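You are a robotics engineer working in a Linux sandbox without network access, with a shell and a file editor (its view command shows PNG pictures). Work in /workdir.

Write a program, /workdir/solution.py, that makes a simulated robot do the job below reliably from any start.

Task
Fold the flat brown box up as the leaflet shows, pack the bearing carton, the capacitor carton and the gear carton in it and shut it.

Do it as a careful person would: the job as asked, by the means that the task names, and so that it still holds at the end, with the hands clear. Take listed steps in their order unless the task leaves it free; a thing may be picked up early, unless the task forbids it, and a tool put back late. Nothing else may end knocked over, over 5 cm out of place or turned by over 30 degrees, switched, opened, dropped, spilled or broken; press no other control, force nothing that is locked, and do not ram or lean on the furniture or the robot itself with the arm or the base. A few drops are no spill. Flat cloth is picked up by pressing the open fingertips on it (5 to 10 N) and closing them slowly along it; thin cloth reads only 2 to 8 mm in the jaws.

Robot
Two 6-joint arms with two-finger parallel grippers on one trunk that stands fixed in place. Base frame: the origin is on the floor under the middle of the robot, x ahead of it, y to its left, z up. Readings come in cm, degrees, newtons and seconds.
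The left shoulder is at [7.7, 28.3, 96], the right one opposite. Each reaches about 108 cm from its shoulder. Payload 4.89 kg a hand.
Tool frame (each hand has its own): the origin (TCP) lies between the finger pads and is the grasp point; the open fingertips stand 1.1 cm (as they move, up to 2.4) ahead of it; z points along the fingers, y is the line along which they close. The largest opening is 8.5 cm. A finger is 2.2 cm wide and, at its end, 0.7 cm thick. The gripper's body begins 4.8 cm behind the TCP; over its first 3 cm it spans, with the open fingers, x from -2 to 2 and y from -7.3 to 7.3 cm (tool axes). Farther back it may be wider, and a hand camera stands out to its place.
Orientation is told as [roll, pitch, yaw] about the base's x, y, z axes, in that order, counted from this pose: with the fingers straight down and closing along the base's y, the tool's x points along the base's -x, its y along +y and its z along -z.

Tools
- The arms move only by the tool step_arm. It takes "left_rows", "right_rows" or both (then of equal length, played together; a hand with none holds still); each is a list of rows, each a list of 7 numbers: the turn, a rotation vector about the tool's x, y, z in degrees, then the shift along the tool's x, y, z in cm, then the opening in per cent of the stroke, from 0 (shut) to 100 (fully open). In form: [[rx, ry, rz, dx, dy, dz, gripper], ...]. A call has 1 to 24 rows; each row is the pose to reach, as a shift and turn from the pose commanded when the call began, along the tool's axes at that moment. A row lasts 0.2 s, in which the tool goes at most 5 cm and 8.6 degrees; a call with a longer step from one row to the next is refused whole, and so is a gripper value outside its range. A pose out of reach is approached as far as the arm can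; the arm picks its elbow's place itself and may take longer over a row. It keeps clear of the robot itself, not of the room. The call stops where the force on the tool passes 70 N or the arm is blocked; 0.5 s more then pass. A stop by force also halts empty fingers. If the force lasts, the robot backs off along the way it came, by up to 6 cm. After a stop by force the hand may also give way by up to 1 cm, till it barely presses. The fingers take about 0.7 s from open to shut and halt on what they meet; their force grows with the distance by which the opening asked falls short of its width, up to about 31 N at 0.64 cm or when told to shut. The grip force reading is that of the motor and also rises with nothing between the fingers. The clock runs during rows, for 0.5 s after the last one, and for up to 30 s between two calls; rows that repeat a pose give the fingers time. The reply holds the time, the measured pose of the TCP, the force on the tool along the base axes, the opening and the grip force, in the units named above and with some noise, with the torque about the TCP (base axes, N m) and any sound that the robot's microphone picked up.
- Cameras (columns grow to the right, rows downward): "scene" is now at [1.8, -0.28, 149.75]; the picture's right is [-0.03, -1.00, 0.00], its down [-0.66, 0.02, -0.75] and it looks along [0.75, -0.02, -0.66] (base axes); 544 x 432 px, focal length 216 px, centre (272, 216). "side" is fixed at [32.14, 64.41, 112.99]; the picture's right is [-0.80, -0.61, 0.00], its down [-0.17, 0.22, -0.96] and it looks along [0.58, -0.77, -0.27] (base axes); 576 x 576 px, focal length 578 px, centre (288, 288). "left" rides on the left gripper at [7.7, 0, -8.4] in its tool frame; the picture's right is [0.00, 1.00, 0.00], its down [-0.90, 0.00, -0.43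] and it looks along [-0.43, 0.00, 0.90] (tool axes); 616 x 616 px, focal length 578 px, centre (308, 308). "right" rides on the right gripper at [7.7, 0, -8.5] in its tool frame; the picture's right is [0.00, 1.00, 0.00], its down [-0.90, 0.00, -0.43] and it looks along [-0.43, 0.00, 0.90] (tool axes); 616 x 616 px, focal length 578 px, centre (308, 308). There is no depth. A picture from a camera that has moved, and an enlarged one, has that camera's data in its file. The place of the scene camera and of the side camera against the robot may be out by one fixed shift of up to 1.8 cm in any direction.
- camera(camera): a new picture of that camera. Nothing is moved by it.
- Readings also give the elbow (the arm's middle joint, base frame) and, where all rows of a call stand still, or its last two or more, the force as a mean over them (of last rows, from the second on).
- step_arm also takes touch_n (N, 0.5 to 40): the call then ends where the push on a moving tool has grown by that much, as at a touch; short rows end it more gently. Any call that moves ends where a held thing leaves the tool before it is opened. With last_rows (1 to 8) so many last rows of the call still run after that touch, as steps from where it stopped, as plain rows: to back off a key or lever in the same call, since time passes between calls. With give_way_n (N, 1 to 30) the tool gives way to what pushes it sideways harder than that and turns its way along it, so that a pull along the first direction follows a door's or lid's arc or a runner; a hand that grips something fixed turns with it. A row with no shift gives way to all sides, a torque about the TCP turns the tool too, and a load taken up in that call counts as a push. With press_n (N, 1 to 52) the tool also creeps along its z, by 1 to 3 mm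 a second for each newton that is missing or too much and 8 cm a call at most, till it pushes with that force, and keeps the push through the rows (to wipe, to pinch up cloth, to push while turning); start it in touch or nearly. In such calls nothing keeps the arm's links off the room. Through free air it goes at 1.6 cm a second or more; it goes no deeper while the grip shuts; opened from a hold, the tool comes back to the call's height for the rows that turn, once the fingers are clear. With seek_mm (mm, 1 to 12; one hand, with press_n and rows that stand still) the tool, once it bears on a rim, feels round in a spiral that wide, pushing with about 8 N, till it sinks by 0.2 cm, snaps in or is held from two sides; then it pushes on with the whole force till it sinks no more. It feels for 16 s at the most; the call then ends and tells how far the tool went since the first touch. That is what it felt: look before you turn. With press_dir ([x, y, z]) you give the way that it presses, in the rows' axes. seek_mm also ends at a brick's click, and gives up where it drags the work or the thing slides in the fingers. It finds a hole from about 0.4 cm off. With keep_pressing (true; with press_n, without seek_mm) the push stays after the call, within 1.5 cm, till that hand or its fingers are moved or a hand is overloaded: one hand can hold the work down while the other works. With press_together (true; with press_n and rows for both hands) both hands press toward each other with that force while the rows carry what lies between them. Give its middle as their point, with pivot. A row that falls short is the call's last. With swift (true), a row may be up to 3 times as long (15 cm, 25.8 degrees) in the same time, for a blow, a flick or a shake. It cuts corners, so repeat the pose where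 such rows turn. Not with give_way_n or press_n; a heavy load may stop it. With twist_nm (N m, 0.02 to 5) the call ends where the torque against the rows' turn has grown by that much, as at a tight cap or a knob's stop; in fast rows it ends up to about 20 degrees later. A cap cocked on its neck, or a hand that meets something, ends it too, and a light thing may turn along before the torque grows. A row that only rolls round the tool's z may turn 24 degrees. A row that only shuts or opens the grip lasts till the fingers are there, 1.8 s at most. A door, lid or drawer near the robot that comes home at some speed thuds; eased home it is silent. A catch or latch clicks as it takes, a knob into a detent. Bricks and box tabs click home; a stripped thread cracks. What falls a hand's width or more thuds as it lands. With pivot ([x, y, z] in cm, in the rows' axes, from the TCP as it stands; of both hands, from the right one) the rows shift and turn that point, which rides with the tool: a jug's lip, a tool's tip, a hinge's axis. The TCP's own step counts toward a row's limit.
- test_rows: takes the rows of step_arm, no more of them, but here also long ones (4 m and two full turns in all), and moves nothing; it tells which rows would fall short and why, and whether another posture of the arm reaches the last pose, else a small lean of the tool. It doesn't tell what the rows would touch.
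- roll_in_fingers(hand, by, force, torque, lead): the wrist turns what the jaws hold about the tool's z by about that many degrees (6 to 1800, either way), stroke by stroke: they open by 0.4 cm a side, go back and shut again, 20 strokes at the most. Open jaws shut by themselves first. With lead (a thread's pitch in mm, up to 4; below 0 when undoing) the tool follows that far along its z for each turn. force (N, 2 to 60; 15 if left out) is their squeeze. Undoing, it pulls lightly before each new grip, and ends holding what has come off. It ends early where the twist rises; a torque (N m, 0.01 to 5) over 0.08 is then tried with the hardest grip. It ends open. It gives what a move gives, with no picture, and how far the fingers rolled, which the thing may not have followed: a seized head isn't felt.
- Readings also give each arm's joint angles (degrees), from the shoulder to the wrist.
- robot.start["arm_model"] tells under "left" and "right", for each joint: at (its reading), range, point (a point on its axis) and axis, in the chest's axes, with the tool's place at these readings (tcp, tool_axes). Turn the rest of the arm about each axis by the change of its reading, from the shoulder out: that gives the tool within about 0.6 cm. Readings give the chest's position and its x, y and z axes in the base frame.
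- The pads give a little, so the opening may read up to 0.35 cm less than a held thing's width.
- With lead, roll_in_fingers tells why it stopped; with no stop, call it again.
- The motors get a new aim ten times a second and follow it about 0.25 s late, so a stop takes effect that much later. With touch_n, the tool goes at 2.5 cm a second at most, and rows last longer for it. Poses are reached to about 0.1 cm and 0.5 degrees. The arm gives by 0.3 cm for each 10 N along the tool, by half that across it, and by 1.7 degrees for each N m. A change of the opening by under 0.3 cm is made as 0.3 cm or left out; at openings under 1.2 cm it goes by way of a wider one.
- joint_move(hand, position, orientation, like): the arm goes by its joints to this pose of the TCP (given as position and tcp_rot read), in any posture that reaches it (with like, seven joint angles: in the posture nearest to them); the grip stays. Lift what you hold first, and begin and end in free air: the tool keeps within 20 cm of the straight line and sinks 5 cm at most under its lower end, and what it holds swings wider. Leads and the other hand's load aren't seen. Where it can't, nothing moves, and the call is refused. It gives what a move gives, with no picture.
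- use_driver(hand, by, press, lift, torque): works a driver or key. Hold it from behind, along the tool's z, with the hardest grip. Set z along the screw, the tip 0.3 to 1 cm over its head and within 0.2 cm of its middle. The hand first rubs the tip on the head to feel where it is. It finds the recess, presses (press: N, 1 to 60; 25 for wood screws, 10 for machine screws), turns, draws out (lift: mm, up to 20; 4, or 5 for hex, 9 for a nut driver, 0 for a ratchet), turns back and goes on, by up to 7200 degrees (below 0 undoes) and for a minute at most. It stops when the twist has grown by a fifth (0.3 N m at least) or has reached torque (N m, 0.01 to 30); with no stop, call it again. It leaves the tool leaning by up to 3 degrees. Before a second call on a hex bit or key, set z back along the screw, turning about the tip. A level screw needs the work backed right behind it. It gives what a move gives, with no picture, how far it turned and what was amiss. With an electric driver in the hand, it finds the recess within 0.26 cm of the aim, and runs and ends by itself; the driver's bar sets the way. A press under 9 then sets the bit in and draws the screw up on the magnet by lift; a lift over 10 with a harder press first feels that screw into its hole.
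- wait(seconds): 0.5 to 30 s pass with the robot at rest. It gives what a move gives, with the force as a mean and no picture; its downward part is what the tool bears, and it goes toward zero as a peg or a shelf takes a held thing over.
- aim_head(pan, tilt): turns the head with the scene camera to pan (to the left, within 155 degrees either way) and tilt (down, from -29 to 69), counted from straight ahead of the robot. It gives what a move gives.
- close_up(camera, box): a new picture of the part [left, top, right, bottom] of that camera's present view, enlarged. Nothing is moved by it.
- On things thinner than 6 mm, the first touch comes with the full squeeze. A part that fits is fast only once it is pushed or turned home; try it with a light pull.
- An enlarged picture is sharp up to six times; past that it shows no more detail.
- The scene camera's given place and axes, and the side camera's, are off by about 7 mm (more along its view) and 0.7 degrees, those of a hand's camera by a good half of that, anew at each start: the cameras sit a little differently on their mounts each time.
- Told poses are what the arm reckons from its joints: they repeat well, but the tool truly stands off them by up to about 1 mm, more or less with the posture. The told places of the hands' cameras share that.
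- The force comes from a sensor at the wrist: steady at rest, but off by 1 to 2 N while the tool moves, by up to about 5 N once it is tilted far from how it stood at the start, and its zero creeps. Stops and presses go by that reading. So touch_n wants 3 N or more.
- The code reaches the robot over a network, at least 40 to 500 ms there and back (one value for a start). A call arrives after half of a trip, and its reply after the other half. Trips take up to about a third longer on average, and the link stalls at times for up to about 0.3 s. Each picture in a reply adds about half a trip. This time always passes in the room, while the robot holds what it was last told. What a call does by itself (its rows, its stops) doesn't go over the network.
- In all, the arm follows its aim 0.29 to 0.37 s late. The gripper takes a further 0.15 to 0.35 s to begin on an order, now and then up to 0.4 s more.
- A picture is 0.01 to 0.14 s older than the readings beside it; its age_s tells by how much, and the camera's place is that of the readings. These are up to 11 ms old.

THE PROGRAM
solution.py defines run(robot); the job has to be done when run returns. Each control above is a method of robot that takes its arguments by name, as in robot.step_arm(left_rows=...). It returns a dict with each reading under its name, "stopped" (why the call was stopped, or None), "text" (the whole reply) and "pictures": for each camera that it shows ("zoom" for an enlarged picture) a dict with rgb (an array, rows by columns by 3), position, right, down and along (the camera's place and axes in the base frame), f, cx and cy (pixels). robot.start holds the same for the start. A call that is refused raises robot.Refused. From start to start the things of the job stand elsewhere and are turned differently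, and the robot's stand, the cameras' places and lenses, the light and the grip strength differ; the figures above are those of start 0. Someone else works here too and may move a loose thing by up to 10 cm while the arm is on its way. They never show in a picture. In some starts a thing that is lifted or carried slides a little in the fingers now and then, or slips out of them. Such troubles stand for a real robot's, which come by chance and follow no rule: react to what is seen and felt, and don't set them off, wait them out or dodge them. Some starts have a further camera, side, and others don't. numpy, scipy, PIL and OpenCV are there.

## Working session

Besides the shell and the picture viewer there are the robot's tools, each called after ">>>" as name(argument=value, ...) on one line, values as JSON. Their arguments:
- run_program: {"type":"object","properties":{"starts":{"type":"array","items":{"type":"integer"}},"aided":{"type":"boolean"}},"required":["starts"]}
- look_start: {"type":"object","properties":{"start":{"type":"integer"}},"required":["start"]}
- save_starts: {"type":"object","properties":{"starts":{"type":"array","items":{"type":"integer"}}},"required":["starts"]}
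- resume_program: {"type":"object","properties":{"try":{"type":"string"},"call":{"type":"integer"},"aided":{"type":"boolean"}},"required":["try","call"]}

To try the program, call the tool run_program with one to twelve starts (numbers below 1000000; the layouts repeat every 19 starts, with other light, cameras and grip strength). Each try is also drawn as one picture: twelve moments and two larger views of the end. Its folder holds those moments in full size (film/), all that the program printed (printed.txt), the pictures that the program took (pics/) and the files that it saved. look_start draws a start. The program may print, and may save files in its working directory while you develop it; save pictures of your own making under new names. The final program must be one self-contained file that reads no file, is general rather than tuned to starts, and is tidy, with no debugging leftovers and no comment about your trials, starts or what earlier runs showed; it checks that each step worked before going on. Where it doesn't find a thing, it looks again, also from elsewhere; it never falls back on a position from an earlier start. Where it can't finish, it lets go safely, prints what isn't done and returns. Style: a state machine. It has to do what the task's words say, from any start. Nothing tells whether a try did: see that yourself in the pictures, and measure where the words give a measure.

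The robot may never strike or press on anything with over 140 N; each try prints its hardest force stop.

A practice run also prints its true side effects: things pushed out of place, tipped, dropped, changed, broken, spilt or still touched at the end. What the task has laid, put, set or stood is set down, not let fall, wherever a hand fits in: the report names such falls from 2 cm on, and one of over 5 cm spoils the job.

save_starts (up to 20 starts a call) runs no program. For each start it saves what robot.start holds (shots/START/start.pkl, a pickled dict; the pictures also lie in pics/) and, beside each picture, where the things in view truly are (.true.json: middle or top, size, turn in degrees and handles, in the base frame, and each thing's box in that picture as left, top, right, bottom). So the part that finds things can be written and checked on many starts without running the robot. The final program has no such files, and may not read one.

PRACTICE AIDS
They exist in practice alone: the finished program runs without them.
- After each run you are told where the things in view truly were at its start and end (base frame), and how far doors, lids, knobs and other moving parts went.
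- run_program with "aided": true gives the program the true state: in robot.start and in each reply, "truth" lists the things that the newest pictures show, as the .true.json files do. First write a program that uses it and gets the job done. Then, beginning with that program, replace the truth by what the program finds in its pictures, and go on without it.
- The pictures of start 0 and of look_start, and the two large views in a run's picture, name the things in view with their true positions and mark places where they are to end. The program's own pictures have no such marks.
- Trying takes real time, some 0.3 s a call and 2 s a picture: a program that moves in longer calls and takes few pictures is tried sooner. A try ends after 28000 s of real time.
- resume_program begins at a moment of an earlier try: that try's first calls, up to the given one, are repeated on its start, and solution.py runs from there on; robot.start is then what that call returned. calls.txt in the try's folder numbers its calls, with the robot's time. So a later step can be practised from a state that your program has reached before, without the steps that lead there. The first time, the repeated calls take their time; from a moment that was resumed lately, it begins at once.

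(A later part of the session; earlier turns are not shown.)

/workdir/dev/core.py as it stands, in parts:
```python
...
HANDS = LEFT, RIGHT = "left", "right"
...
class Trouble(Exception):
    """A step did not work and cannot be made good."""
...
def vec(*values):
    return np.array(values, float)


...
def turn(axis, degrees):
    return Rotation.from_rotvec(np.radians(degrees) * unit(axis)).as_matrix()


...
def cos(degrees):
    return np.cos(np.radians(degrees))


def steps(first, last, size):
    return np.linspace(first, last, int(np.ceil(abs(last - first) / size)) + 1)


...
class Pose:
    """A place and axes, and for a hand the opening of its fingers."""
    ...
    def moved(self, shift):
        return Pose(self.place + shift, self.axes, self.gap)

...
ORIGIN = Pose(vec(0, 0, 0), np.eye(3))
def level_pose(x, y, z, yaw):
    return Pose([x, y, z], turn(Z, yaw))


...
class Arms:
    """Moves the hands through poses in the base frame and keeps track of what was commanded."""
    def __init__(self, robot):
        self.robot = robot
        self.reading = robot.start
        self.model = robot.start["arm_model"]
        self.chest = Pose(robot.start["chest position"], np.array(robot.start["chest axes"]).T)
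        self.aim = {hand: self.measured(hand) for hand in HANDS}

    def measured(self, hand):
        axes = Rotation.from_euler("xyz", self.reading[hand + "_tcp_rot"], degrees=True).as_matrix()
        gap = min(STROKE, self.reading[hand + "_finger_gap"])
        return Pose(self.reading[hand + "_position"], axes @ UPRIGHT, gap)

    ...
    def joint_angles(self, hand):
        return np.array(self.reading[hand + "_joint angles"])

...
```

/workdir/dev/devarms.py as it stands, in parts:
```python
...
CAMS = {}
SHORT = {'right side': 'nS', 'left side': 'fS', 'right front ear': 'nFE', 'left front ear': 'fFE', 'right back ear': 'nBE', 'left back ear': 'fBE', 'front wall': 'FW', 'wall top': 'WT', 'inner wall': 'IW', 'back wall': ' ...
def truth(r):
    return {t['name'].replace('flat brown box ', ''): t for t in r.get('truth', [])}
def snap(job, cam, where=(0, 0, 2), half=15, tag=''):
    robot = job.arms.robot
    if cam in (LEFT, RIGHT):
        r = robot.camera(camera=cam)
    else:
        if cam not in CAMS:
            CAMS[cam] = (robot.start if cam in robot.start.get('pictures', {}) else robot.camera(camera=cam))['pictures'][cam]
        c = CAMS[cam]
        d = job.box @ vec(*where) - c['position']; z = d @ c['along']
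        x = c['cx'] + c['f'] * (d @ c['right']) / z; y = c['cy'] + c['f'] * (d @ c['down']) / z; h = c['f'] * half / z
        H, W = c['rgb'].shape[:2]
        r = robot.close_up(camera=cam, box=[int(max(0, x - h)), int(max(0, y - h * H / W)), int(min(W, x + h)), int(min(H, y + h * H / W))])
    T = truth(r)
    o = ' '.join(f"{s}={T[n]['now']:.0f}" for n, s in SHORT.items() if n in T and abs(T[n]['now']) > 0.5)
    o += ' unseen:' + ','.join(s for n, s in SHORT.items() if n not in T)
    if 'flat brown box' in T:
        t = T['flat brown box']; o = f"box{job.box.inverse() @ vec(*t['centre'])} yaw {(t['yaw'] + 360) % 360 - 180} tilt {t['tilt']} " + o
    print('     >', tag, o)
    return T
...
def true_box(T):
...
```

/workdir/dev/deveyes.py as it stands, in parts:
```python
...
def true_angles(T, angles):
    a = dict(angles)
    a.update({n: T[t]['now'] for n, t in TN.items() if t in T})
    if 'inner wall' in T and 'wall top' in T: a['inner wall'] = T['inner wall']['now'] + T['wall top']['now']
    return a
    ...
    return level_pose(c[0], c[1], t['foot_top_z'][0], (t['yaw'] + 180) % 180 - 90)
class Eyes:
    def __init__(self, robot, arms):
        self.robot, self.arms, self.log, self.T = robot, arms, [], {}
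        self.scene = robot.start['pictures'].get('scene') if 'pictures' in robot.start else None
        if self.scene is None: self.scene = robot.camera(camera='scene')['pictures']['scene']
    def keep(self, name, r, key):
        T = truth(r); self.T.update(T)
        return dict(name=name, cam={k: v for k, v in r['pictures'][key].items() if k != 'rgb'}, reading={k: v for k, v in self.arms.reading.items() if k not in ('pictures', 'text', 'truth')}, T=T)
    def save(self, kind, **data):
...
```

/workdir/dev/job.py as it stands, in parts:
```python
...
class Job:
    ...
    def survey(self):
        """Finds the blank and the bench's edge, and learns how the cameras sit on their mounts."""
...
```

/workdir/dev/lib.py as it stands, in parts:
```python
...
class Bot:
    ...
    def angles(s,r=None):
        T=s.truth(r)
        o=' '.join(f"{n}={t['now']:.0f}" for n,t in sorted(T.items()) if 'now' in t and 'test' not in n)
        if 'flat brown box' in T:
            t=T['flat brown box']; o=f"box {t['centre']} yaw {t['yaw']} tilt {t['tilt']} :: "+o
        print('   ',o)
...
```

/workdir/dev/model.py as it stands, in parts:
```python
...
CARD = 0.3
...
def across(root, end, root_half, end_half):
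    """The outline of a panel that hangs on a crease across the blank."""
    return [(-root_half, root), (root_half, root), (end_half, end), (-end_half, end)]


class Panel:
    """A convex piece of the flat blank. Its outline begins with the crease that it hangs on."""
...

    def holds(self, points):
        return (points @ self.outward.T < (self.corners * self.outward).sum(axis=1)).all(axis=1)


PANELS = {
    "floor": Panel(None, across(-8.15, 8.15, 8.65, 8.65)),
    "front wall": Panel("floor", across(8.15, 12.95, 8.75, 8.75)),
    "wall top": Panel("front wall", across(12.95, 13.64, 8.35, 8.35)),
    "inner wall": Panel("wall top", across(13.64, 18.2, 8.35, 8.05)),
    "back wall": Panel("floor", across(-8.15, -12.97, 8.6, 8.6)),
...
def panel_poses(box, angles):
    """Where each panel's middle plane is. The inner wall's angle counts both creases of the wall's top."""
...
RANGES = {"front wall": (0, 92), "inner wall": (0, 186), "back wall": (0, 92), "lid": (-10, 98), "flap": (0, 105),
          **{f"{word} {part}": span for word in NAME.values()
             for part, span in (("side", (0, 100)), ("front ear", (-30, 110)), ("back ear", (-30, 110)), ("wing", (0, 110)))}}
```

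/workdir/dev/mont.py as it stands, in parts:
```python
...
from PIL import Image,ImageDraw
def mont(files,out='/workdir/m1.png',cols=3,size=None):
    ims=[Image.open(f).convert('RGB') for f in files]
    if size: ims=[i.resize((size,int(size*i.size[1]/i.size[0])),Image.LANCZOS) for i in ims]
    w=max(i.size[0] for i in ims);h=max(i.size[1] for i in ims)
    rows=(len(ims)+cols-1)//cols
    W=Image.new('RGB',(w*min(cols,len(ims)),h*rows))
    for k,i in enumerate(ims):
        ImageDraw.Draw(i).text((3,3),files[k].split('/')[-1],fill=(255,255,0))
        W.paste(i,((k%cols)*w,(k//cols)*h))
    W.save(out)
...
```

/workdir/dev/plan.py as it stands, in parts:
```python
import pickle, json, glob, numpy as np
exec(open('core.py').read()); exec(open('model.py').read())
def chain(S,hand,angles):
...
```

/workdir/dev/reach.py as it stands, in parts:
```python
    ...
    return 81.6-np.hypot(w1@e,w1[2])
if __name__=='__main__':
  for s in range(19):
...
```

```bash
cd /workdir/dev; cat > eyes.py <<'E'


# ---------------------------------------------------------------- pictures

def band(values, low, high, soft):
    """1 between low and high, fading to 0 over soft beyond them."""
    return np.clip(np.minimum(values - low, high - values) / soft + 1, 0, 1)


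def likeness(colour, stuff):
    """How well colours (logarithms of red, green and blue) suit the card or a carton's print, from 0 to 1."""
    red, green, blue = np.moveaxis(colour, -1, 0)
    if stuff == "card":
        return band(green - red, -0.31, -0.10, 0.07) * band(blue - red, -0.72, -0.30, 0.15) * band(red, 3.6, 9, 0.3)
    if stuff == "bearing":
        return band(blue - red, 0.4, 9, 0.2) * band(blue - green, 0.15, 9, 0.1)
    if stuff == "capacitor":
        return band(green - red, 0.22, 9, 0.12) * band(green - blue, 0.17, 9, 0.1)
    return band(green - red, -0.8, -0.4, 0.1) * band(blue - red, -9, -1.1, 0.2) * band(red, 5.05, 9, 0.25)


class View:
    """A picture, the place where its camera is told to be, and the arms' outline at that time."""

    def __init__(self, camera, picture, balls):
        self.camera = camera
        self.told = Pose(picture["position"], np.column_stack([picture[key] for key in ("right", "down", "along")]))
        self.pose = self.told
        self.focal, self.centre = picture["f"], vec(picture["cx"], picture["cy"]) - 0.5
        self.colour = np.log(cv2.GaussianBlur(np.float32(picture["rgb"]), (0, 0), 0.7) + 6)
        self.balls = balls[np.linalg.norm(balls[:, :3] - self.told.place, axis=1) > balls[:, 3] + 0.5]

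    def mounted(self, error):
        """Corrects the camera's pose by a shift and a rotation vector in its own axes."""
        self.pose = self.told @ Pose(error[:3], Rotation.from_rotvec(error[3:], degrees=True).as_matrix())
        return self

    def pixels(self, points):
        local = (points - self.pose.place) @ self.pose.axes
        return self.centre + self.focal * local[..., :2] / np.maximum(local[..., 2:], 0.1)

    def colour_at(self, pixels):
        grid = np.float32(pixels).reshape(len(pixels), -1, 2)
        return cv2.remap(self.colour, grid, None, cv2.INTER_LINEAR, borderMode=cv2.BORDER_REPLICATE).reshape(*pixels.shape[:-1], 3)

    def shows(self, points):
        """Which points lie in the picture and not behind an arm."""
        pixels, rays, balls = self.pixels(points), points - self.pose.place, self.balls[:, :3] - self.pose.place
        inside = ((pixels > 3) & (pixels < np.array(self.colour.shape[1::-1]) - 4)).all(axis=-1)
        length = np.linalg.norm(rays, axis=-1, keepdims=True)
        along = rays / length @ balls.T
        behind = ((balls ** 2).sum(axis=1) - along ** 2 < self.balls[:, 3] ** 2) & (along > 0) & (along < length)
        return inside & ~behind.any(axis=-1)

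    def dropped(self, points, height):
        """Where the lines of sight through the points meet a level plane."""
        eye = self.pose.place
        return eye + (points - eye) * (height - eye[2]) / (points[..., 2:] - eye[2])


class Figure:
    """A thing of flat parts. Its state is x, y, z and yaw, followed by the angles of its creases."""

    def __init__(self, stuff, panels, thickness, poses):
        self.stuff, self.panels, self.thickness, self.poses = stuff, panels, thickness, poses

    @classmethod
    def box(cls):
        return cls("card", PANELS, CARD, lambda state: panel_poses(level_pose(*state[:4]), dict(zip(RANGES, state[4:]))))

    @classmethod
    def carton(cls, name, size):
        faces = {"top": (ORIGIN.moved(size[2] * Z), size[0], size[1])}
        for yaw in (0, 90, 180, 270):
            width, depth = size[:2] if yaw % 180 == 0 else size[1::-1]
            faces[yaw] = level_pose(0, 0, 0, yaw) @ Pose([0, -depth / 2, size[2] / 2], turn(U, 90)), width, size[2]
        panels = {key: Panel(None, across(-b / 2, b / 2, a / 2, a / 2)) for key, (_, a, b) in faces.items()}
        return cls(name, panels, 0.0, lambda state: {key: level_pose(*state) @ face[0] for key, face in faces.items()})


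class Edges:
    """The rim points of a figure that a view should show, and the edges that the picture has near them."""

    def __init__(self, view, figure, state, reach, left_out=()):
        self.view = view
        poses = {name: pose for name, pose in figure.poses(state).items() if name not in left_out}
        self.parts, self.local, points, runs, outward, through = self._rims(figure, poses)
        seen = view.shows(points) & ~self._hidden(figure, poses, points)
        at = view.pixels(points)
        self.scale = view.focal / ((points - view.pose.place) @ view.pose.axes[:, 2])
        run, out, through = ((view.pixels(points + 0.01 * way) - at) / (0.01 * self.scale[:, None])
                             for way in (runs, outward, through))
        length = np.linalg.norm(run, axis=1)
        normal = run[:, ::-1] * (1, -1) / length[:, None]
        facing = (normal * out).sum(axis=1)
        normal *= np.sign(facing)[:, None]
        seen &= (length > 0.3) & (np.abs(facing) > 0.12)
        self.parts, self.local, self.scale, self.normal = self.parts[seen], self.local[seen], self.scale[seen], normal[seen]
        self.weight, self.found = np.zeros(0), at[seen]
        if seen.any():
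            cut = (through * normal).sum(axis=1) * figure.thickness
            self._search(figure.stuff, run[seen], cut[seen], np.abs(facing[seen]), reach)

    def _rims(self, figure, poses):
        """Rim points on the faces turned to the camera. Of creases, only those that are folded away from it."""
        rims = []
        for name, pose in poses.items():
            panel, normal = figure.panels[name], pose.axes[:, 2]
            side = np.sign((self.view.pose.place - pose @ panel.corners[0]) @ normal)
            keep = np.ones(len(panel.rim), bool)
            for other, relative in figure.panels.items():
                if other in poses and (relative.parent == name or other == panel.parent):
                    joint = relative if relative.parent == name else panel
                    if side > 0 or poses[other].axes[:, 2] @ normal > cos(20):
                        keep &= ~joint.on_crease(panel.rim)
            local, edge = panel.rim[keep] + side * figure.thickness / 2 * Z, panel.edge[keep]
            rims.append((np.full(len(local), name, object), local, pose @ local, panel.runs[edge] @ pose.axes.T,
                         panel.outward[edge] @ pose.axes.T, np.tile(-side * normal, (len(local), 1))))
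        return map(np.concatenate, zip(*rims))

    def _hidden(self, figure, poses, points):
        hidden = np.zeros(len(points), bool)
        for name, pose in poses.items():
            eye, local = (self.view.pose.place - pose.place) @ pose.axes, (points - pose.place) @ pose.axes
            beyond = (local[:, 2] * np.sign(eye[2]) < -0.05) & (self.parts != name)
            share = local[beyond, 2:] / (local[beyond, 2:] - eye[2])
            hidden[beyond] |= figure.panels[name].holds(local[beyond] + share * (eye - local[beyond]), figure.thickness / 2)
        return hidden

    def _search(self, stuff, run, cut, facing, reach):
        """Seeks the strongest edge across each rim point; a cut face that shows adds a second edge behind it."""
        grain, span, inner = 0.05, 2, 8
        count = int(reach / grain)
        offsets = grain * np.arange(-count - inner, count + inner + 1)
        across_rim = self.found[:, None] + (self.scale[:, None] * self.normal)[:, None] * offsets[:, None]
        along_rim = (self.scale[:, None] * run)[:, None] * np.linspace(-0.3, 0.3, 5)[:, None]
        colour = self.view.colour_at(across_rim[:, :, None] + along_rim[:, None]).mean(axis=2)
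        contrast = np.sqrt(((np.roll(colour, span, axis=1) - np.roll(colour, -span, axis=1)) ** 2).mean(axis=2))
        rows, places = np.arange(len(run))[:, None], np.arange(inner, inner + 2 * count + 1)
        behind = np.round(np.maximum(cut, 0) / grain).astype(int)[:, None]
        strength = contrast[:, places] + 0.5 * (behind > span) * contrast[rows, places + behind]
        within = np.clip(facing * 2 / grain, span + 1, 5).astype(int)[:, None]
        strength *= 0.15 + 0.85 * likeness(colour[rows, places - within], stuff)
        best = np.argmax(strength * np.exp(-0.7 * (offsets[places] / reach) ** 2), axis=1)
        self.weight = np.tanh(strength[rows[:, 0], best] / 0.25)
        self.found = across_rim[rows[:, 0], places[best]]

    def score(self):
        """Above zero for each rim point that has an edge by it, below for each that has none."""
        return self.weight - 0.45

    def misses(self, poses):
        """How far each edge that was found lies from its rim point, in cm."""
        points = np.empty_like(self.local)
        for name in set(self.parts):
            points[self.parts == name] = poses[name] @ self.local[self.parts == name]
        return ((self.view.pixels(points) - self.found) * self.normal).sum(axis=1) / self.scale
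E
python3 - <<'E'
s=open('/workdir/dev/model.py').read()
s=s.replace('''    def holds(self, points):
        return (points @ self.outward.T < (self.corners * self.outward).sum(axis=1)).all(axis=1)
''','''    def holds(self, points, margin=0.0):
        return (points @ self.outward.T < (self.corners * self.outward).sum(axis=1) + margin).all(axis=1)

    def on_crease(self, points):
        offsets = points - self.corners[0]
        along = offsets @ self.runs[0]
        return (np.abs(offsets @ self.outward[0]) < 0.1) & (along > 0) & (along < (self.corners[1] - self.corners[0]) @ self.runs[0])
''')
open('/workdir/dev/model.py','w').write(s)
E
cat > eyes2.py <<'E'


# ---------------------------------------------------------------- eyes

BOX = Figure.box()
MOUNT_ERRORS = {"scene": vec(1.2, 1.2, 1.4, 0.6, 0.6, 0.6), **{hand: vec(0.3, 0.3, 0.4, 0.35, 0.35, 0.35) for hand in HANDS}}


def state_of(pose, angles=None):
    return vec(*pose.place, pose.yaw, *([angles[name] for name in RANGES] if angles else []))


def family(names):
    """These panels and all that hang on them."""
    found = set(names)
    for name, panel in PANELS.items():
        if panel.parent in found:
            found.add(name)
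    return found


class Eyes:
    """Takes pictures and fits the box and the cartons to them."""

    def __init__(self, robot, arms):
        self.robot, self.arms = robot, arms
        self.mounts = {camera: np.zeros(6) for camera in MOUNT_ERRORS}
        self.survey = []
        self.overview = None

    # ------------------------------------------------------------ taking pictures

    def _view(self, camera, picture):
        balls = np.vstack([self.arms.balls(hand, self.arms.joint_angles(hand), self.arms.measured(hand).gap) for hand in HANDS])
        return View(camera, picture, balls).mounted(self.mounts[camera])

    def view(self, camera):
        return self._view(camera, self.robot.camera(camera=camera)["pictures"][camera])

    def face(self, point):
        """Turns the head to a point."""
        way = point - self.view("scene").pose.place
        self.robot.aim_head(pan=float(np.degrees(np.arctan2(way[1], way[0]))),
                            tilt=float(np.degrees(np.arctan2(-way[2], np.linalg.norm(way[:2])))))
        self.overview = self.view("scene")

    def close_up(self, point, half):
        """The scene camera's picture of all within half of a point, as far as it is in its view."""
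        whole = self.overview
        size = np.array(whole.colour.shape[1::-1])
        span = size * min(0.5, whole.focal * half / ((point - whole.pose.place) @ whole.pose.axes[:, 2]) / size[0])
        middle = np.clip(whole.pixels(point), span, size - span)
        box = [*(middle - span).astype(int).tolist(), *(middle + span).astype(int).tolist()]
        return self._view("scene", self.robot.close_up(camera="scene", box=box)["pictures"]["zoom"])

    # ------------------------------------------------------------ fitting

    def fit(self, figure, state, spread, views, reaches, left_out=(), cameras=()):
        """Moves a state, and the mounts of the named cameras, till the figure's rims lie on the pictures' edges."""
        start = np.concatenate([state, *[np.zeros(6) for _ in cameras]])
        scale = np.concatenate([spread, *[MOUNT_ERRORS[camera] for camera in cameras]])
        free = np.flatnonzero(scale)
        values = np.concatenate([state, *[self.mounts[camera] for camera in cameras]])

        def take(values):
            self.mounts.update(zip(cameras, values[len(state):].reshape(-1, 6)))
            for view in views if cameras else ():
                view.mounted(self.mounts[view.camera])
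            return values[:len(state)]

        def misses(values):
            poses = figure.poses(take(values))
            return np.concatenate([some.misses(poses) for some in edges])

        for reach in reaches:
            edges = [Edges(view, figure, take(values), reach, left_out) for view in views]
            miss, weight = misses(values), np.concatenate([some.weight for some in edges]) ** 2 / 0.3 ** 2
            rates = np.array([misses(values + 0.01 * scale * np.eye(len(values))[k]) - miss for k in free]).T / 0.01
            step = np.zeros(len(free))
            for width in np.geomspace(reach, max(0.06, reach / 5), 6):
                trust = rates.T * weight / (1 + ((miss + rates @ step) / width) ** 2)
                step = -np.linalg.solve(trust @ rates + np.eye(len(free)), trust @ miss + (values - start)[free] / scale[free])
            values[free] += step * scale[free]
        return take(values)

    @staticmethod
    def scores(figure, state, views, reach=0.15, left_out=()):
        """The part and the score of each rim point in view."""
        edges = [Edges(view, figure, state, reach, left_out) for view in views]
        return np.concatenate([some.parts for some in edges]), np.concatenate([some.score() for some in edges])

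    @staticmethod
    def plan_view(view, height, stuff, grain, middle, half):
        """A level plane round a point as a map: its cells' places, and their likeness to a stuff (nan where unseen)."""
        x, y = (np.arange(middle[k] - half[k], middle[k] + half[k], grain) for k in (0, 1))
        cells = np.stack([*np.meshgrid(x, y, indexing="ij"), np.full((len(x), len(y)), height)], axis=-1)
        return cells, np.where(view.shows(cells), likeness(view.colour_at(view.pixels(cells)), stuff), np.nan)

    def locate(self, view, state, heights, half):
        """Lays the box's silhouette on the card-coloured part of a scene picture, at all places and turns."""
        grain, radius, best = 0.6, 70, (-np.inf, state)
        for height in heights:
            cells, card = self.plan_view(view, height, "card", grain, state, np.add(half, grain * radius))
            card = np.float32(np.nan_to_num(2 * card - 1, nan=-0.1))
            for yaw in range(-45, 46, 3):
                trial = vec(*state[:2], height, yaw, *state[4:])
                shape = np.zeros((2 * radius + 1,) * 2, np.uint8)
                for name, pose in BOX.poses(trial).items():
                    corners = (view.dropped(pose @ PANELS[name].corners, height) - trial[:3])[:, 1::-1] / grain + radius
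                    cv2.fillConvexPoly(shape, np.int32(16 * corners), 1, shift=4)
                border = cv2.dilate(shape, np.ones((7, 7), np.uint8)) - shape
                match = cv2.matchTemplate(card, np.float32(shape) - border, cv2.TM_CCORR) / (shape.sum() + border.sum())
                row, column = np.unravel_index(match.argmax(), match.shape)
                if match.max() > best[0]:
                    best = match.max(), vec(*cells[row + radius, column + radius], yaw, *state[4:])
        print('     locate', best)  #DEV
        return best[1] if best[0] > 0.3 else None

    def unfold(self, state, views, unsure):
        """Tries the unsure creases through their ranges, from the floor outward, keeping the likeliest few states."""
        names = [name for name in PANELS if name in unsure]
        states = [state]
        for done, name in enumerate(names, 1):
            left_out, scored = family(names[done:]), []
            index = 4 + list(RANGES).index(name)
            for known in states:
                trials = [vec(*known[:index], angle, *known[index + 1:])
                          for angle in steps(*RANGES[name], 1.5 if name in ("back wall", "lid") else 3)]
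                sums = [self.scores(BOX, trial, views, 0.2, left_out)[1].sum() - 0.01 * abs(trial[index] - state[index])
                        for trial in trials]
                scored += [(total, trial) for k, (total, trial) in enumerate(zip(sums, trials))
                           if total == max(sums[max(0, k - 2):k + 3])]
            states = [trial for _, trial in sorted(scored, key=lambda pair: -pair[0])[:3]]
        return states

    # ------------------------------------------------------------ the box

    def find_blank(self):
        """Looks for the flat blank ahead, and then to either side."""
        for y in (0, 45, -45):
            self.face(vec(70, y, 76))
            view = self.close_up(vec(70, y, 76), 60)
            state = vec(70, y, 76, 0, *np.zeros(len(RANGES)))
            state = self.locate(view, state, np.arange(64, 90, 4.0), (35, 35))
            if state is not None:
                return level_pose(*self.fit(BOX, state, vec(3, 3, 3, 4, *np.zeros(len(RANGES))), [view], (2, 1.2, 0.6, 0.4))[:4])
        raise Trouble("the blank is nowhere to be seen")

    def calibrate(self, views, box):
        """Fits the flat blank and the cameras' mounts to pictures from several sides."""
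        flat = np.zeros(len(RANGES))
        self.survey = views
        state = self.fit(BOX, vec(*state_of(box), *flat), vec(3, 3, 3, 3, *flat), views,
                         (3, 2, 1.2, 0.8, 0.5, 0.3, 0.2, 0.2), cameras=list(self.mounts))
        quality = [self.scores(BOX, state, [view])[1].mean() for view in views]
        print('     calibrated', state[:4], np.array(quality), self.mounts)  #DEV
        if min(quality) < 0.1:
            self.mounts = {camera: np.zeros(6) for camera in MOUNT_ERRORS}
            raise Trouble("the pictures of the blank do not agree")
        self.surveyed = state
        return level_pose(*state[:4])

    def settle(self, box, height):
        """Fits the survey's pictures anew to the bench's height as it was felt. Tells the box's corrected pose."""
        was = self.surveyed
        spread = vec(3, 3, 0.02, 3, *np.zeros(len(RANGES)))
        self.surveyed = self.fit(BOX, vec(*was[:2], height, *was[3:]), spread, self.survey, (0.5, 0.3, 0.2), cameras=list(self.mounts))
        print('     settled', self.surveyed[:4], self.mounts)  #DEV
        return level_pose(*(state_of(box) + (self.surveyed - was)[:4]))

    def measure(self, hand, box, angles, unsure):
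        """Where the box is and how its creases stand, by the scene camera and a hand's."""
        views = [self.close_up(box @ vec(0, -7, 2), 30), self.view(hand)]
        lying = vec(1.5, 1.5, 0, 3, *np.zeros(len(RANGES)))
        bending = vec(0.5, 0.5, 0, 1, *np.full(len(RANGES), 4.0))
        loose = family(unsure)
        state = self.fit(BOX, state_of(box, angles), lying, views, (1.2, 0.6, 0.3), loose)
        quality = self.scores(BOX, state, views, 0.2, loose)[1].mean()
        if quality < 0.15:
            views[0] = self.close_up(box @ vec(0, -7, 2), 45)
            state = self.locate(views[0], state, [box.place[2]], (16, 16))
            if state is None:
                raise Trouble("the box is not where it was")
            state = self.fit(BOX, state, lying, views, (1.5, 0.8, 0.5, 0.3), loose)
        for _ in range(2):
            fits = [self.fit(BOX, trial, bending, views, (0.4, 0.2)) for trial in self.unfold(state, views, unsure)]
            state = max(fits, key=lambda trial: self.scores(BOX, trial, views)[1].sum())
            parts, scores = self.scores(BOX, state, views, 0.2)
            unsure = {name for name in RANGES if name not in unsure and scores[parts == name].sum() < -2.5}
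            self.report = quality, scores.mean(), unsure, views, state  #DEV
            if not unsure:
                break
        return level_pose(*state[:4]), dict(zip(RANGES, state[4:]))
E
cat > evalrun.py <<'E'
"""offline replay of the looks of a run with the real eyes"""
import sys,pickle,json,glob,time,numpy as np,cv2
exec(''.join(open('/workdir/dev/'+f).read() for f in ('core.py','model.py','eyes.py','eyes2.py')))
src=open('/workdir/dev/devarms.py').read(); exec(src[src.index('PIV = '):src.index('PEEK = ')])
src=open('/workdir/dev/deveyes.py').read(); exec(src[:src.index('class Eyes')])
np.set_printoptions(precision=2, suppress=True, linewidth=200)
class Replay(Eyes):
    def __init__(s,run):
        D=pickle.load(open(f'/workdir/runs/{run}/looks.pkl','rb')); s.log=D['log']
        class R: pass
        r=R(); r.start=dict(s.log[0]['views'][0]['reading'],arm_model=D['model'])
        Eyes.__init__(s,r,Arms(r))
        s.files=[(f,json.load(open(f))) for f in sorted(glob.glob(f'/workdir/runs/{run}/pics/*.json')) if 'true' not in f and '000_' not in f]
        k=0
        for l in s.log:
            for v in l['views']:
                for j in range(k,len(s.files)):
                    c=s.files[j][1]
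                    if np.allclose(c['position'],v['cam']['position'],atol=.011) and abs(c['f']-v['cam']['f'])<.2 and abs(c['cx']-v['cam']['cx'])<.2:
                        v['file']=s.files[j][0][:-4]+'png'; k=j+1; break
                else: print('no file',l['kind'],l['state'])
    def load(s,v):
        s.arms.reading=v['reading']; rgb=cv2.imread(v['file'])[...,::-1]
        w=s._view(v['name'],dict(v['cam'],rgb=rgb)); w.rgb=rgb; w.file=v['file']; return w
    def face(s,p): pass
    def close_up(s,p,h): return s.load(s.cur['views'][0])
    def view(s,cam): return s.load(s.cur['views'][-1])
def draw(view,figure,state,reach=0.2,k=2):
    im=cv2.resize(view.rgb[...,::-1].copy(),None,fx=k,fy=k,interpolation=cv2.INTER_CUBIC)
    e=Edges(view,figure,state,reach); P=figure.poses(state)
    for n,l,w,f in zip(e.parts,e.local,e.weight,e.found):
        p=(view.pixels(P[n]@l)+.5)*k-.5
        cv2.circle(im,tuple(np.int32(p*16)),2*16,(0,int(255*w),int(255*(1-w))),-1,cv2.LINE_AA,4)
    return im
def sheet(ims,out='/workdir/m1.png',cols=2,size=760):
    ims=[cv2.resize(i,(size,int(size*i.shape[0]/i.shape[1])),interpolation=cv2.INTER_AREA) for i in ims]
    h=max(i.shape[0] for i in ims); W=np.zeros((h*((len(ims)+cols-1)//cols),size*cols,3),np.uint8)
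    for k,i in enumerate(ims): W[k//cols*h:k//cols*h+i.shape[0],k%cols*size:k%cols*size+size]=i
    cv2.imwrite(out,W)
def allT(l):
    T={}
    for v in l['views']: T.update(v['T'])
    return T
def err(b,T):
    if 'flat brown box' not in T: return 'nobox'
    t=true_box(T); return f"{b.place-t.place} {b.yaw-t.yaw:5.2f}"
def start(run):
    E=Replay(run); E.cur=E.log[0]; t=time.time()
    b=E.find_blank(); print('find',err(b,allT(E.cur)),round(time.time()-t,1)); t=time.time()
    l=E.log[1]; views=[E.load(v) for v in l['views']]
    b=E.calibrate(views,b); print('calib',err(b,allT(l)),round(time.time()-t,1))
    b=E.settle(b,76.03); print('settle',err(b,allT(l)))
    return E,b
if __name__=='__main__':
    E,b=start(sys.argv[1])
    pickle.dump(E.mounts,open(f'/tmp/{sys.argv[1]}.mounts','wb'))
    sheet([draw(v,BOX,E.surveyed) for v in E.survey[:4]])
E
python3 evalrun.py 029_start17
```

```text
     locate (np.float64(0.9453916944930829), array([78.2,  7.6, 76. ,  0. ,  0. ,  0. ,  0. ,  0. ,  0. ,  0. ,  0. ,  0. ,  0. ,  0. ,  0. ,  0. ,  0. ]))
find [-0.92 -1.83  1.14] -0.49 1.2
     calibrated [78.08  9.46 75.75  1.67] [0.5  0.54 0.54 0.53 0.55 0.54 0.55] {'scene': array([-1.09, -0.08,  1.48, -0.22, -0.39, -0.02]), 'left': array([-0.13, -0.38,  0.59, -0.19, -0.21, -0.06]), 'right': array([-0.12,  0.35, -0.47, -0.35, -0.07, -0.22])}
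calib [ 0.08  0.06 -0.25] -0.11 0.8
     settled [78.02  9.47 76.03  1.66] {'scene': array([-1.12, -0.24,  1.26, -0.21, -0.38, -0.03]), 'left': array([-0.13, -0.25,  0.36, -0.21, -0.21, -0.03]), 'right': array([-0.11,  0.42, -0.7 , -0.42, -0.1 , -0.21])}
settle [0.02 0.07 0.03] -0.11
```

View /workdir/m1.png

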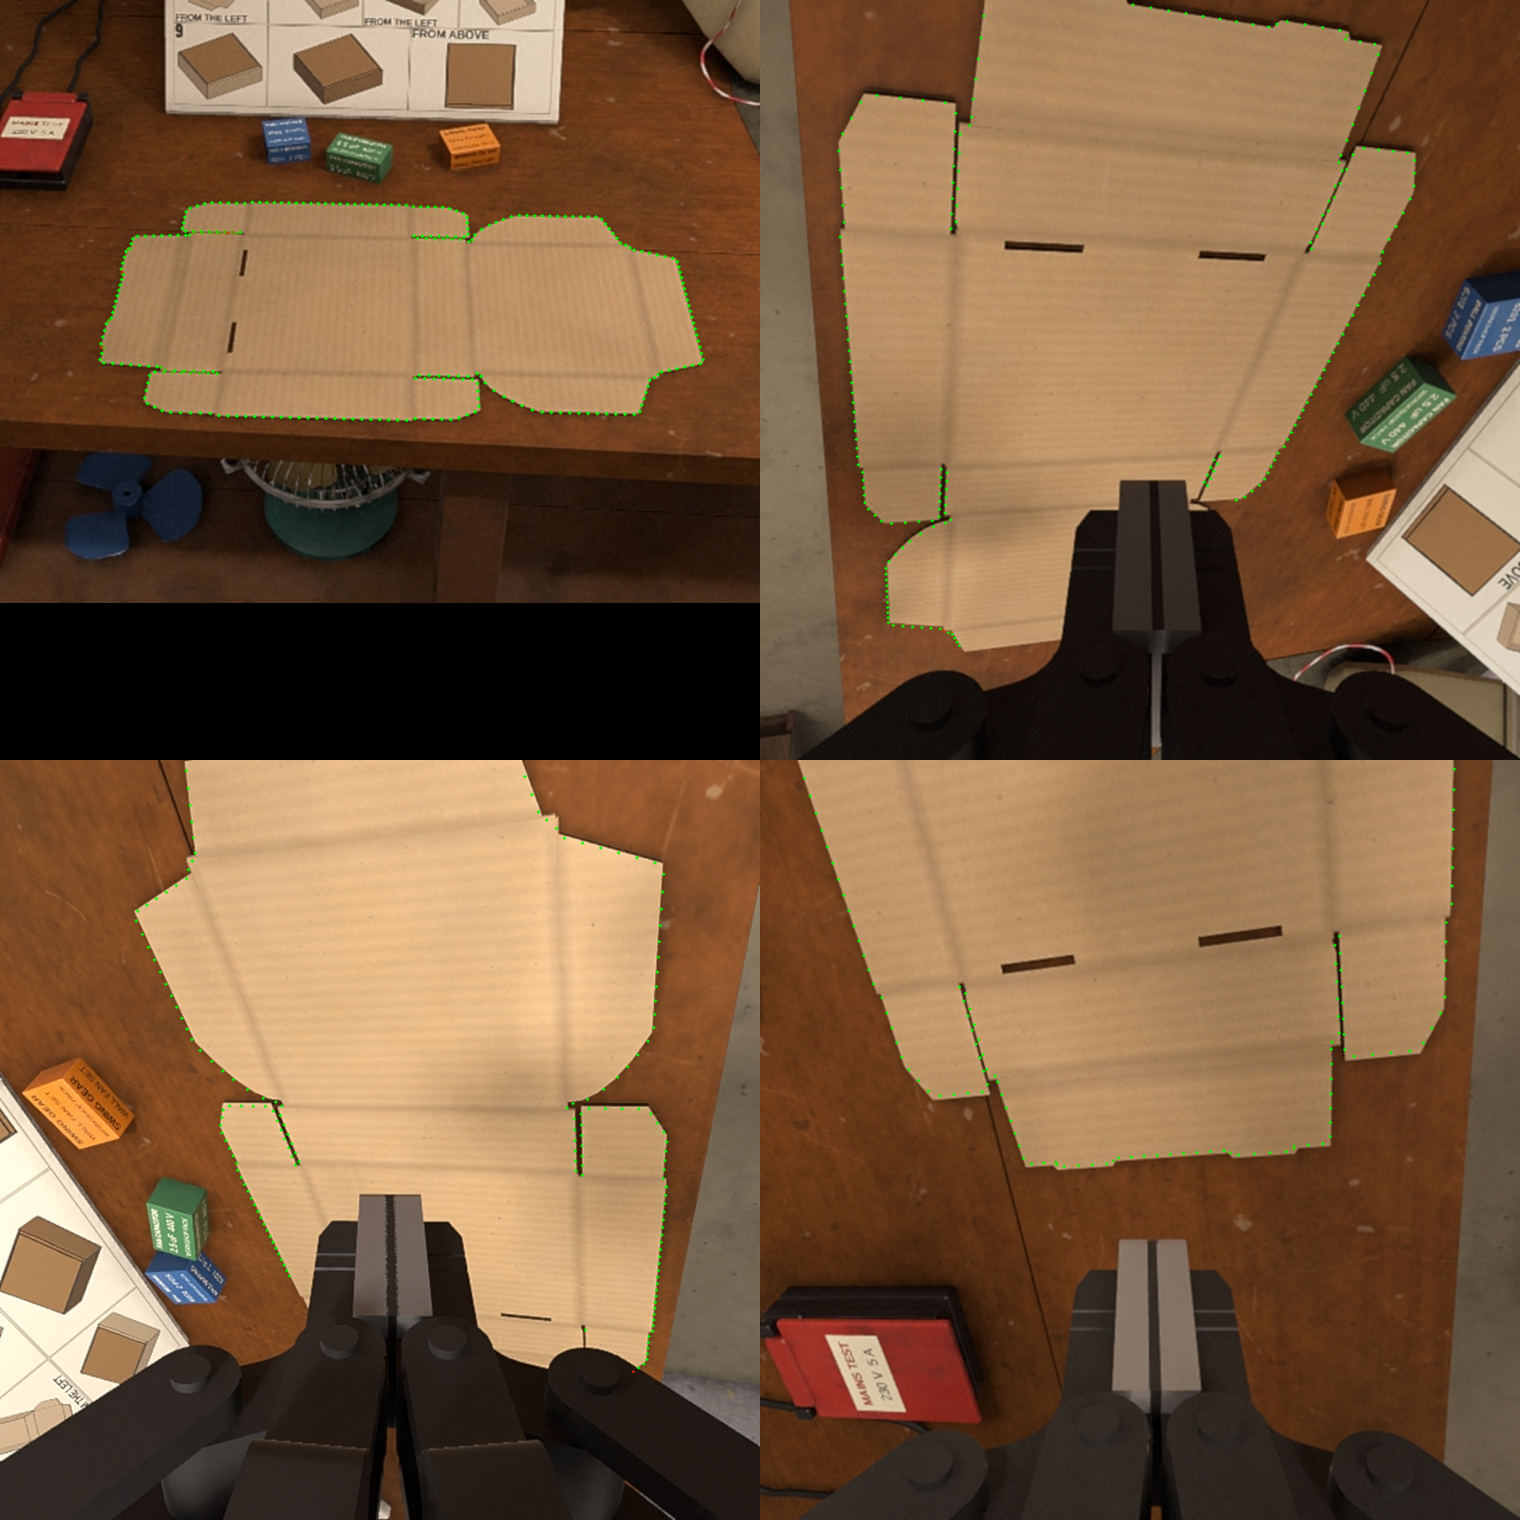

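```bash
cd /workdir/dev; cat > evalall.py <<'E'
import sys
exec(open('/workdir/dev/evalrun.py').read().split("if __name__")[0])
SH={n:''.join(w[0] for w in n.split()) for n in RANGES}; SH.update({'flap':'flap','lid':'lid'})
E,b=start(sys.argv[1]); only=[int(a) for a in sys.argv[2:]]; ims=[]
TA={n:0.0 for n in RANGES}; angles=dict(TA)
for i,l in enumerate(E.log):
    if l['kind']!='measure' or (only and i not in only): continue
    E.cur=l; T=allT(l); t=time.time()
    guess=Pose(*l['box']); guess.place[2]=76.03
    try: b,a=E.measure(l['views'][-1]['name'],guess,l['angles'],set(l['unsure']))
    except Trouble as e: print(i,'TROUBLE',e); continue
    ta=true_angles(T,{n:np.nan for n in RANGES})
    q=E.report
    print(i,l['state'][:12],err(b,T),f"q{q[0]:.2f} {q[1]:.2f}",' '.join(f"{SH[n]}={a[n]:.0f}/{ta[n]:.0f}" for n in RANGES if n in l['unsure'] or abs(a[n]-ta[n])>2.5),q[2] or '',round(time.time()-t,1))
    if only: ims+=[draw(v,BOX,q[4]) for v in q[3]]
if only: sheet(ims)
E
python3 evalall.py 029_start17 | tail -n +6
```

```text
settle [0.02 0.07 0.03] -0.11
2 place_blank [-0.01  0.09  0.03] -0.10 q0.52 0.52   0.1
3 place_blank [0.04 0.16 0.03] -0.17 q0.53 0.53   0.1
4 fold_sides [0.03 0.1  0.03] -0.18 q0.40 0.49 ns=18/18  0.4
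5 fold_sides [-0.01  0.09  0.03]  0.12 q0.47 0.40 ns=91/88 nfe=1/-17 nbe=-0/-17  0.4
6 fold_sides [0.01 0.12 0.03] -0.24 q0.37 0.49 fs=18/19  0.4
7 fold_sides [-0.02  0.12  0.03] -0.23 q0.45 0.43 fs=83/87 ffe=-3/-12 fbe=-0/-12  0.4
8 fold_front_e [0.   0.13 0.03] -0.22 q0.49 0.46 ns=93/89 nfe=90/91  1.3
9 fold_front_e [0.05 0.14 0.03] -0.15 q0.43 0.45 fs=86/87 ffe=88/91  1.5
10 raise_front_ [0.04 0.15 0.03] -0.07 q0.30 0.43 iw=22/nan  0.5
11 raise_front_ [0.03 0.12 0.03] -0.21 q0.43 0.47 fw=4/0 iw=3/21 ns=91/88  0.1
12 raise_front_ [0.04 0.14 0.03] -0.18 q0.40 0.46 fw=49/48 iw=49/50  1.5
13 lock_front_w [-0.01  0.08  0.03]  0.02 q0.37 0.37 fw=88/90 iw=96/179  1.4
14 fold_back_ea [0.03 0.13 0.03] -0.15 q0.34 0.37 fs=87/88 fbe=95/91  1.6
15 fold_back_ea [0.01 0.08 0.03] -0.21 q0.37 0.37 ns=92/88 nbe=95/92  1.7
16 fold_lid_edg [0.08 0.03 0.03] -0.15 q0.20 0.28 fw=93/52 iw=181/107 flap=-1/0  0.5
17 fold_lid_edg [0.06 0.03 0.03] -0.02 q0.34 0.48 flap=-1/-0  0.4
18 fold_lid_edg [0.08 0.04 0.03] -0.03 q0.44 0.46   0.1
19 fold_lid_edg [-0.01  0.07  0.03] -0.08 q0.33 0.48 flap=-1/-0  0.4
20 fold_lid_edg [0.01 0.02 0.03] -0.07 q0.44 0.45   0.2
21 fold_lid_edg [0.07 0.04 0.03] -0.13 q0.37 0.49 flap=22/20  0.4
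22 fold_lid_edg [-0.02  0.08  0.03]  0.06 q0.46 0.47 flap=57/58  0.4
23 fold_lid_edg [-0.04  0.01  0.03]  0.01 q0.36 0.45 nw=21/20  0.5
24 fold_lid_edg [0.06 0.01 0.03] -0.25 q0.42 0.43 nw=94/91  0.4
25 fold_lid_edg [0.   0.05 0.03] -0.00 q0.34 0.45 fw=16/18  0.5
26 fold_lid_edg [0.05 0.01 0.03] -0.16 q0.41 0.43 fw=88/89  0.4
27 raise_back_w [0.09 0.1  0.03]  0.22 q0.28 0.36 fw=52/43 iw=109/125 bw=30/nan lid=4/-1 flap=54/58 nfe=90/87 nw=93/90  2.1
     locate (np.float64(0.6768004846436246), array([ 73.86,  15.37,  76.03,  12.  ,  42.6 , 124.8 ,  -0.1 ,  -1.1 ,  57.6 ,  90.7 ,  87.4 ,  91.8 ,  90.  ,  90.7 ,  87.4 ,  91.1 ,  89.3 ]))
28 raise_back_w [0.18 0.45 0.03]  3.29 q0.12 0.15 iw=123/107 bw=1/32 flap=99/58 nfe=91/87 {'far wing'} 1.6
29 raise_back_w [0.09 0.04 0.03]  0.02 q0.28 0.32 fw=41/35 iw=108/128 bw=39/nan lid=-2/-2  2.1
30 raise_back_w [ 0.11 -0.07  0.03]  0.26 q0.33 0.38 fw=35/41 iw=125/107  0.1
31 raise_back_w [0.04 0.06 0.03]  0.08 q0.29 0.31 fw=41/35 iw=108/128 bw=41/nan lid=-1/-2  1.9
32 raise_back_w [ 0.07 -0.09  0.03]  0.59 q0.23 0.37 iw=125/107  0.1
33 raise_back_w [0.06 0.01 0.03]  0.11 q0.30 0.32 iw=108/128 bw=41/nan lid=-1/-1  1.9
34 raise_back_w [ 0.13 -0.05  0.03]  0.62 q0.20 0.37 iw=125/107  0.1
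35 raise_back_w [-0.01 -0.05  0.03]  0.03 q0.29 0.32 iw=108/128 bw=41/nan lid=-0/-1  1.9
```

```bash
cd /workdir/dev; python3 evalall.py 029_start17 13 5 | tail -n 2
```

```text
5 fold_sides [-0.01  0.09  0.03]  0.12 q0.47 0.40 ns=91/88 nfe=1/-17 nbe=-0/-17  0.5
13 lock_front_w [-0.01  0.08  0.03]  0.02 q0.37 0.37 fw=88/90 iw=96/179  1.4
```

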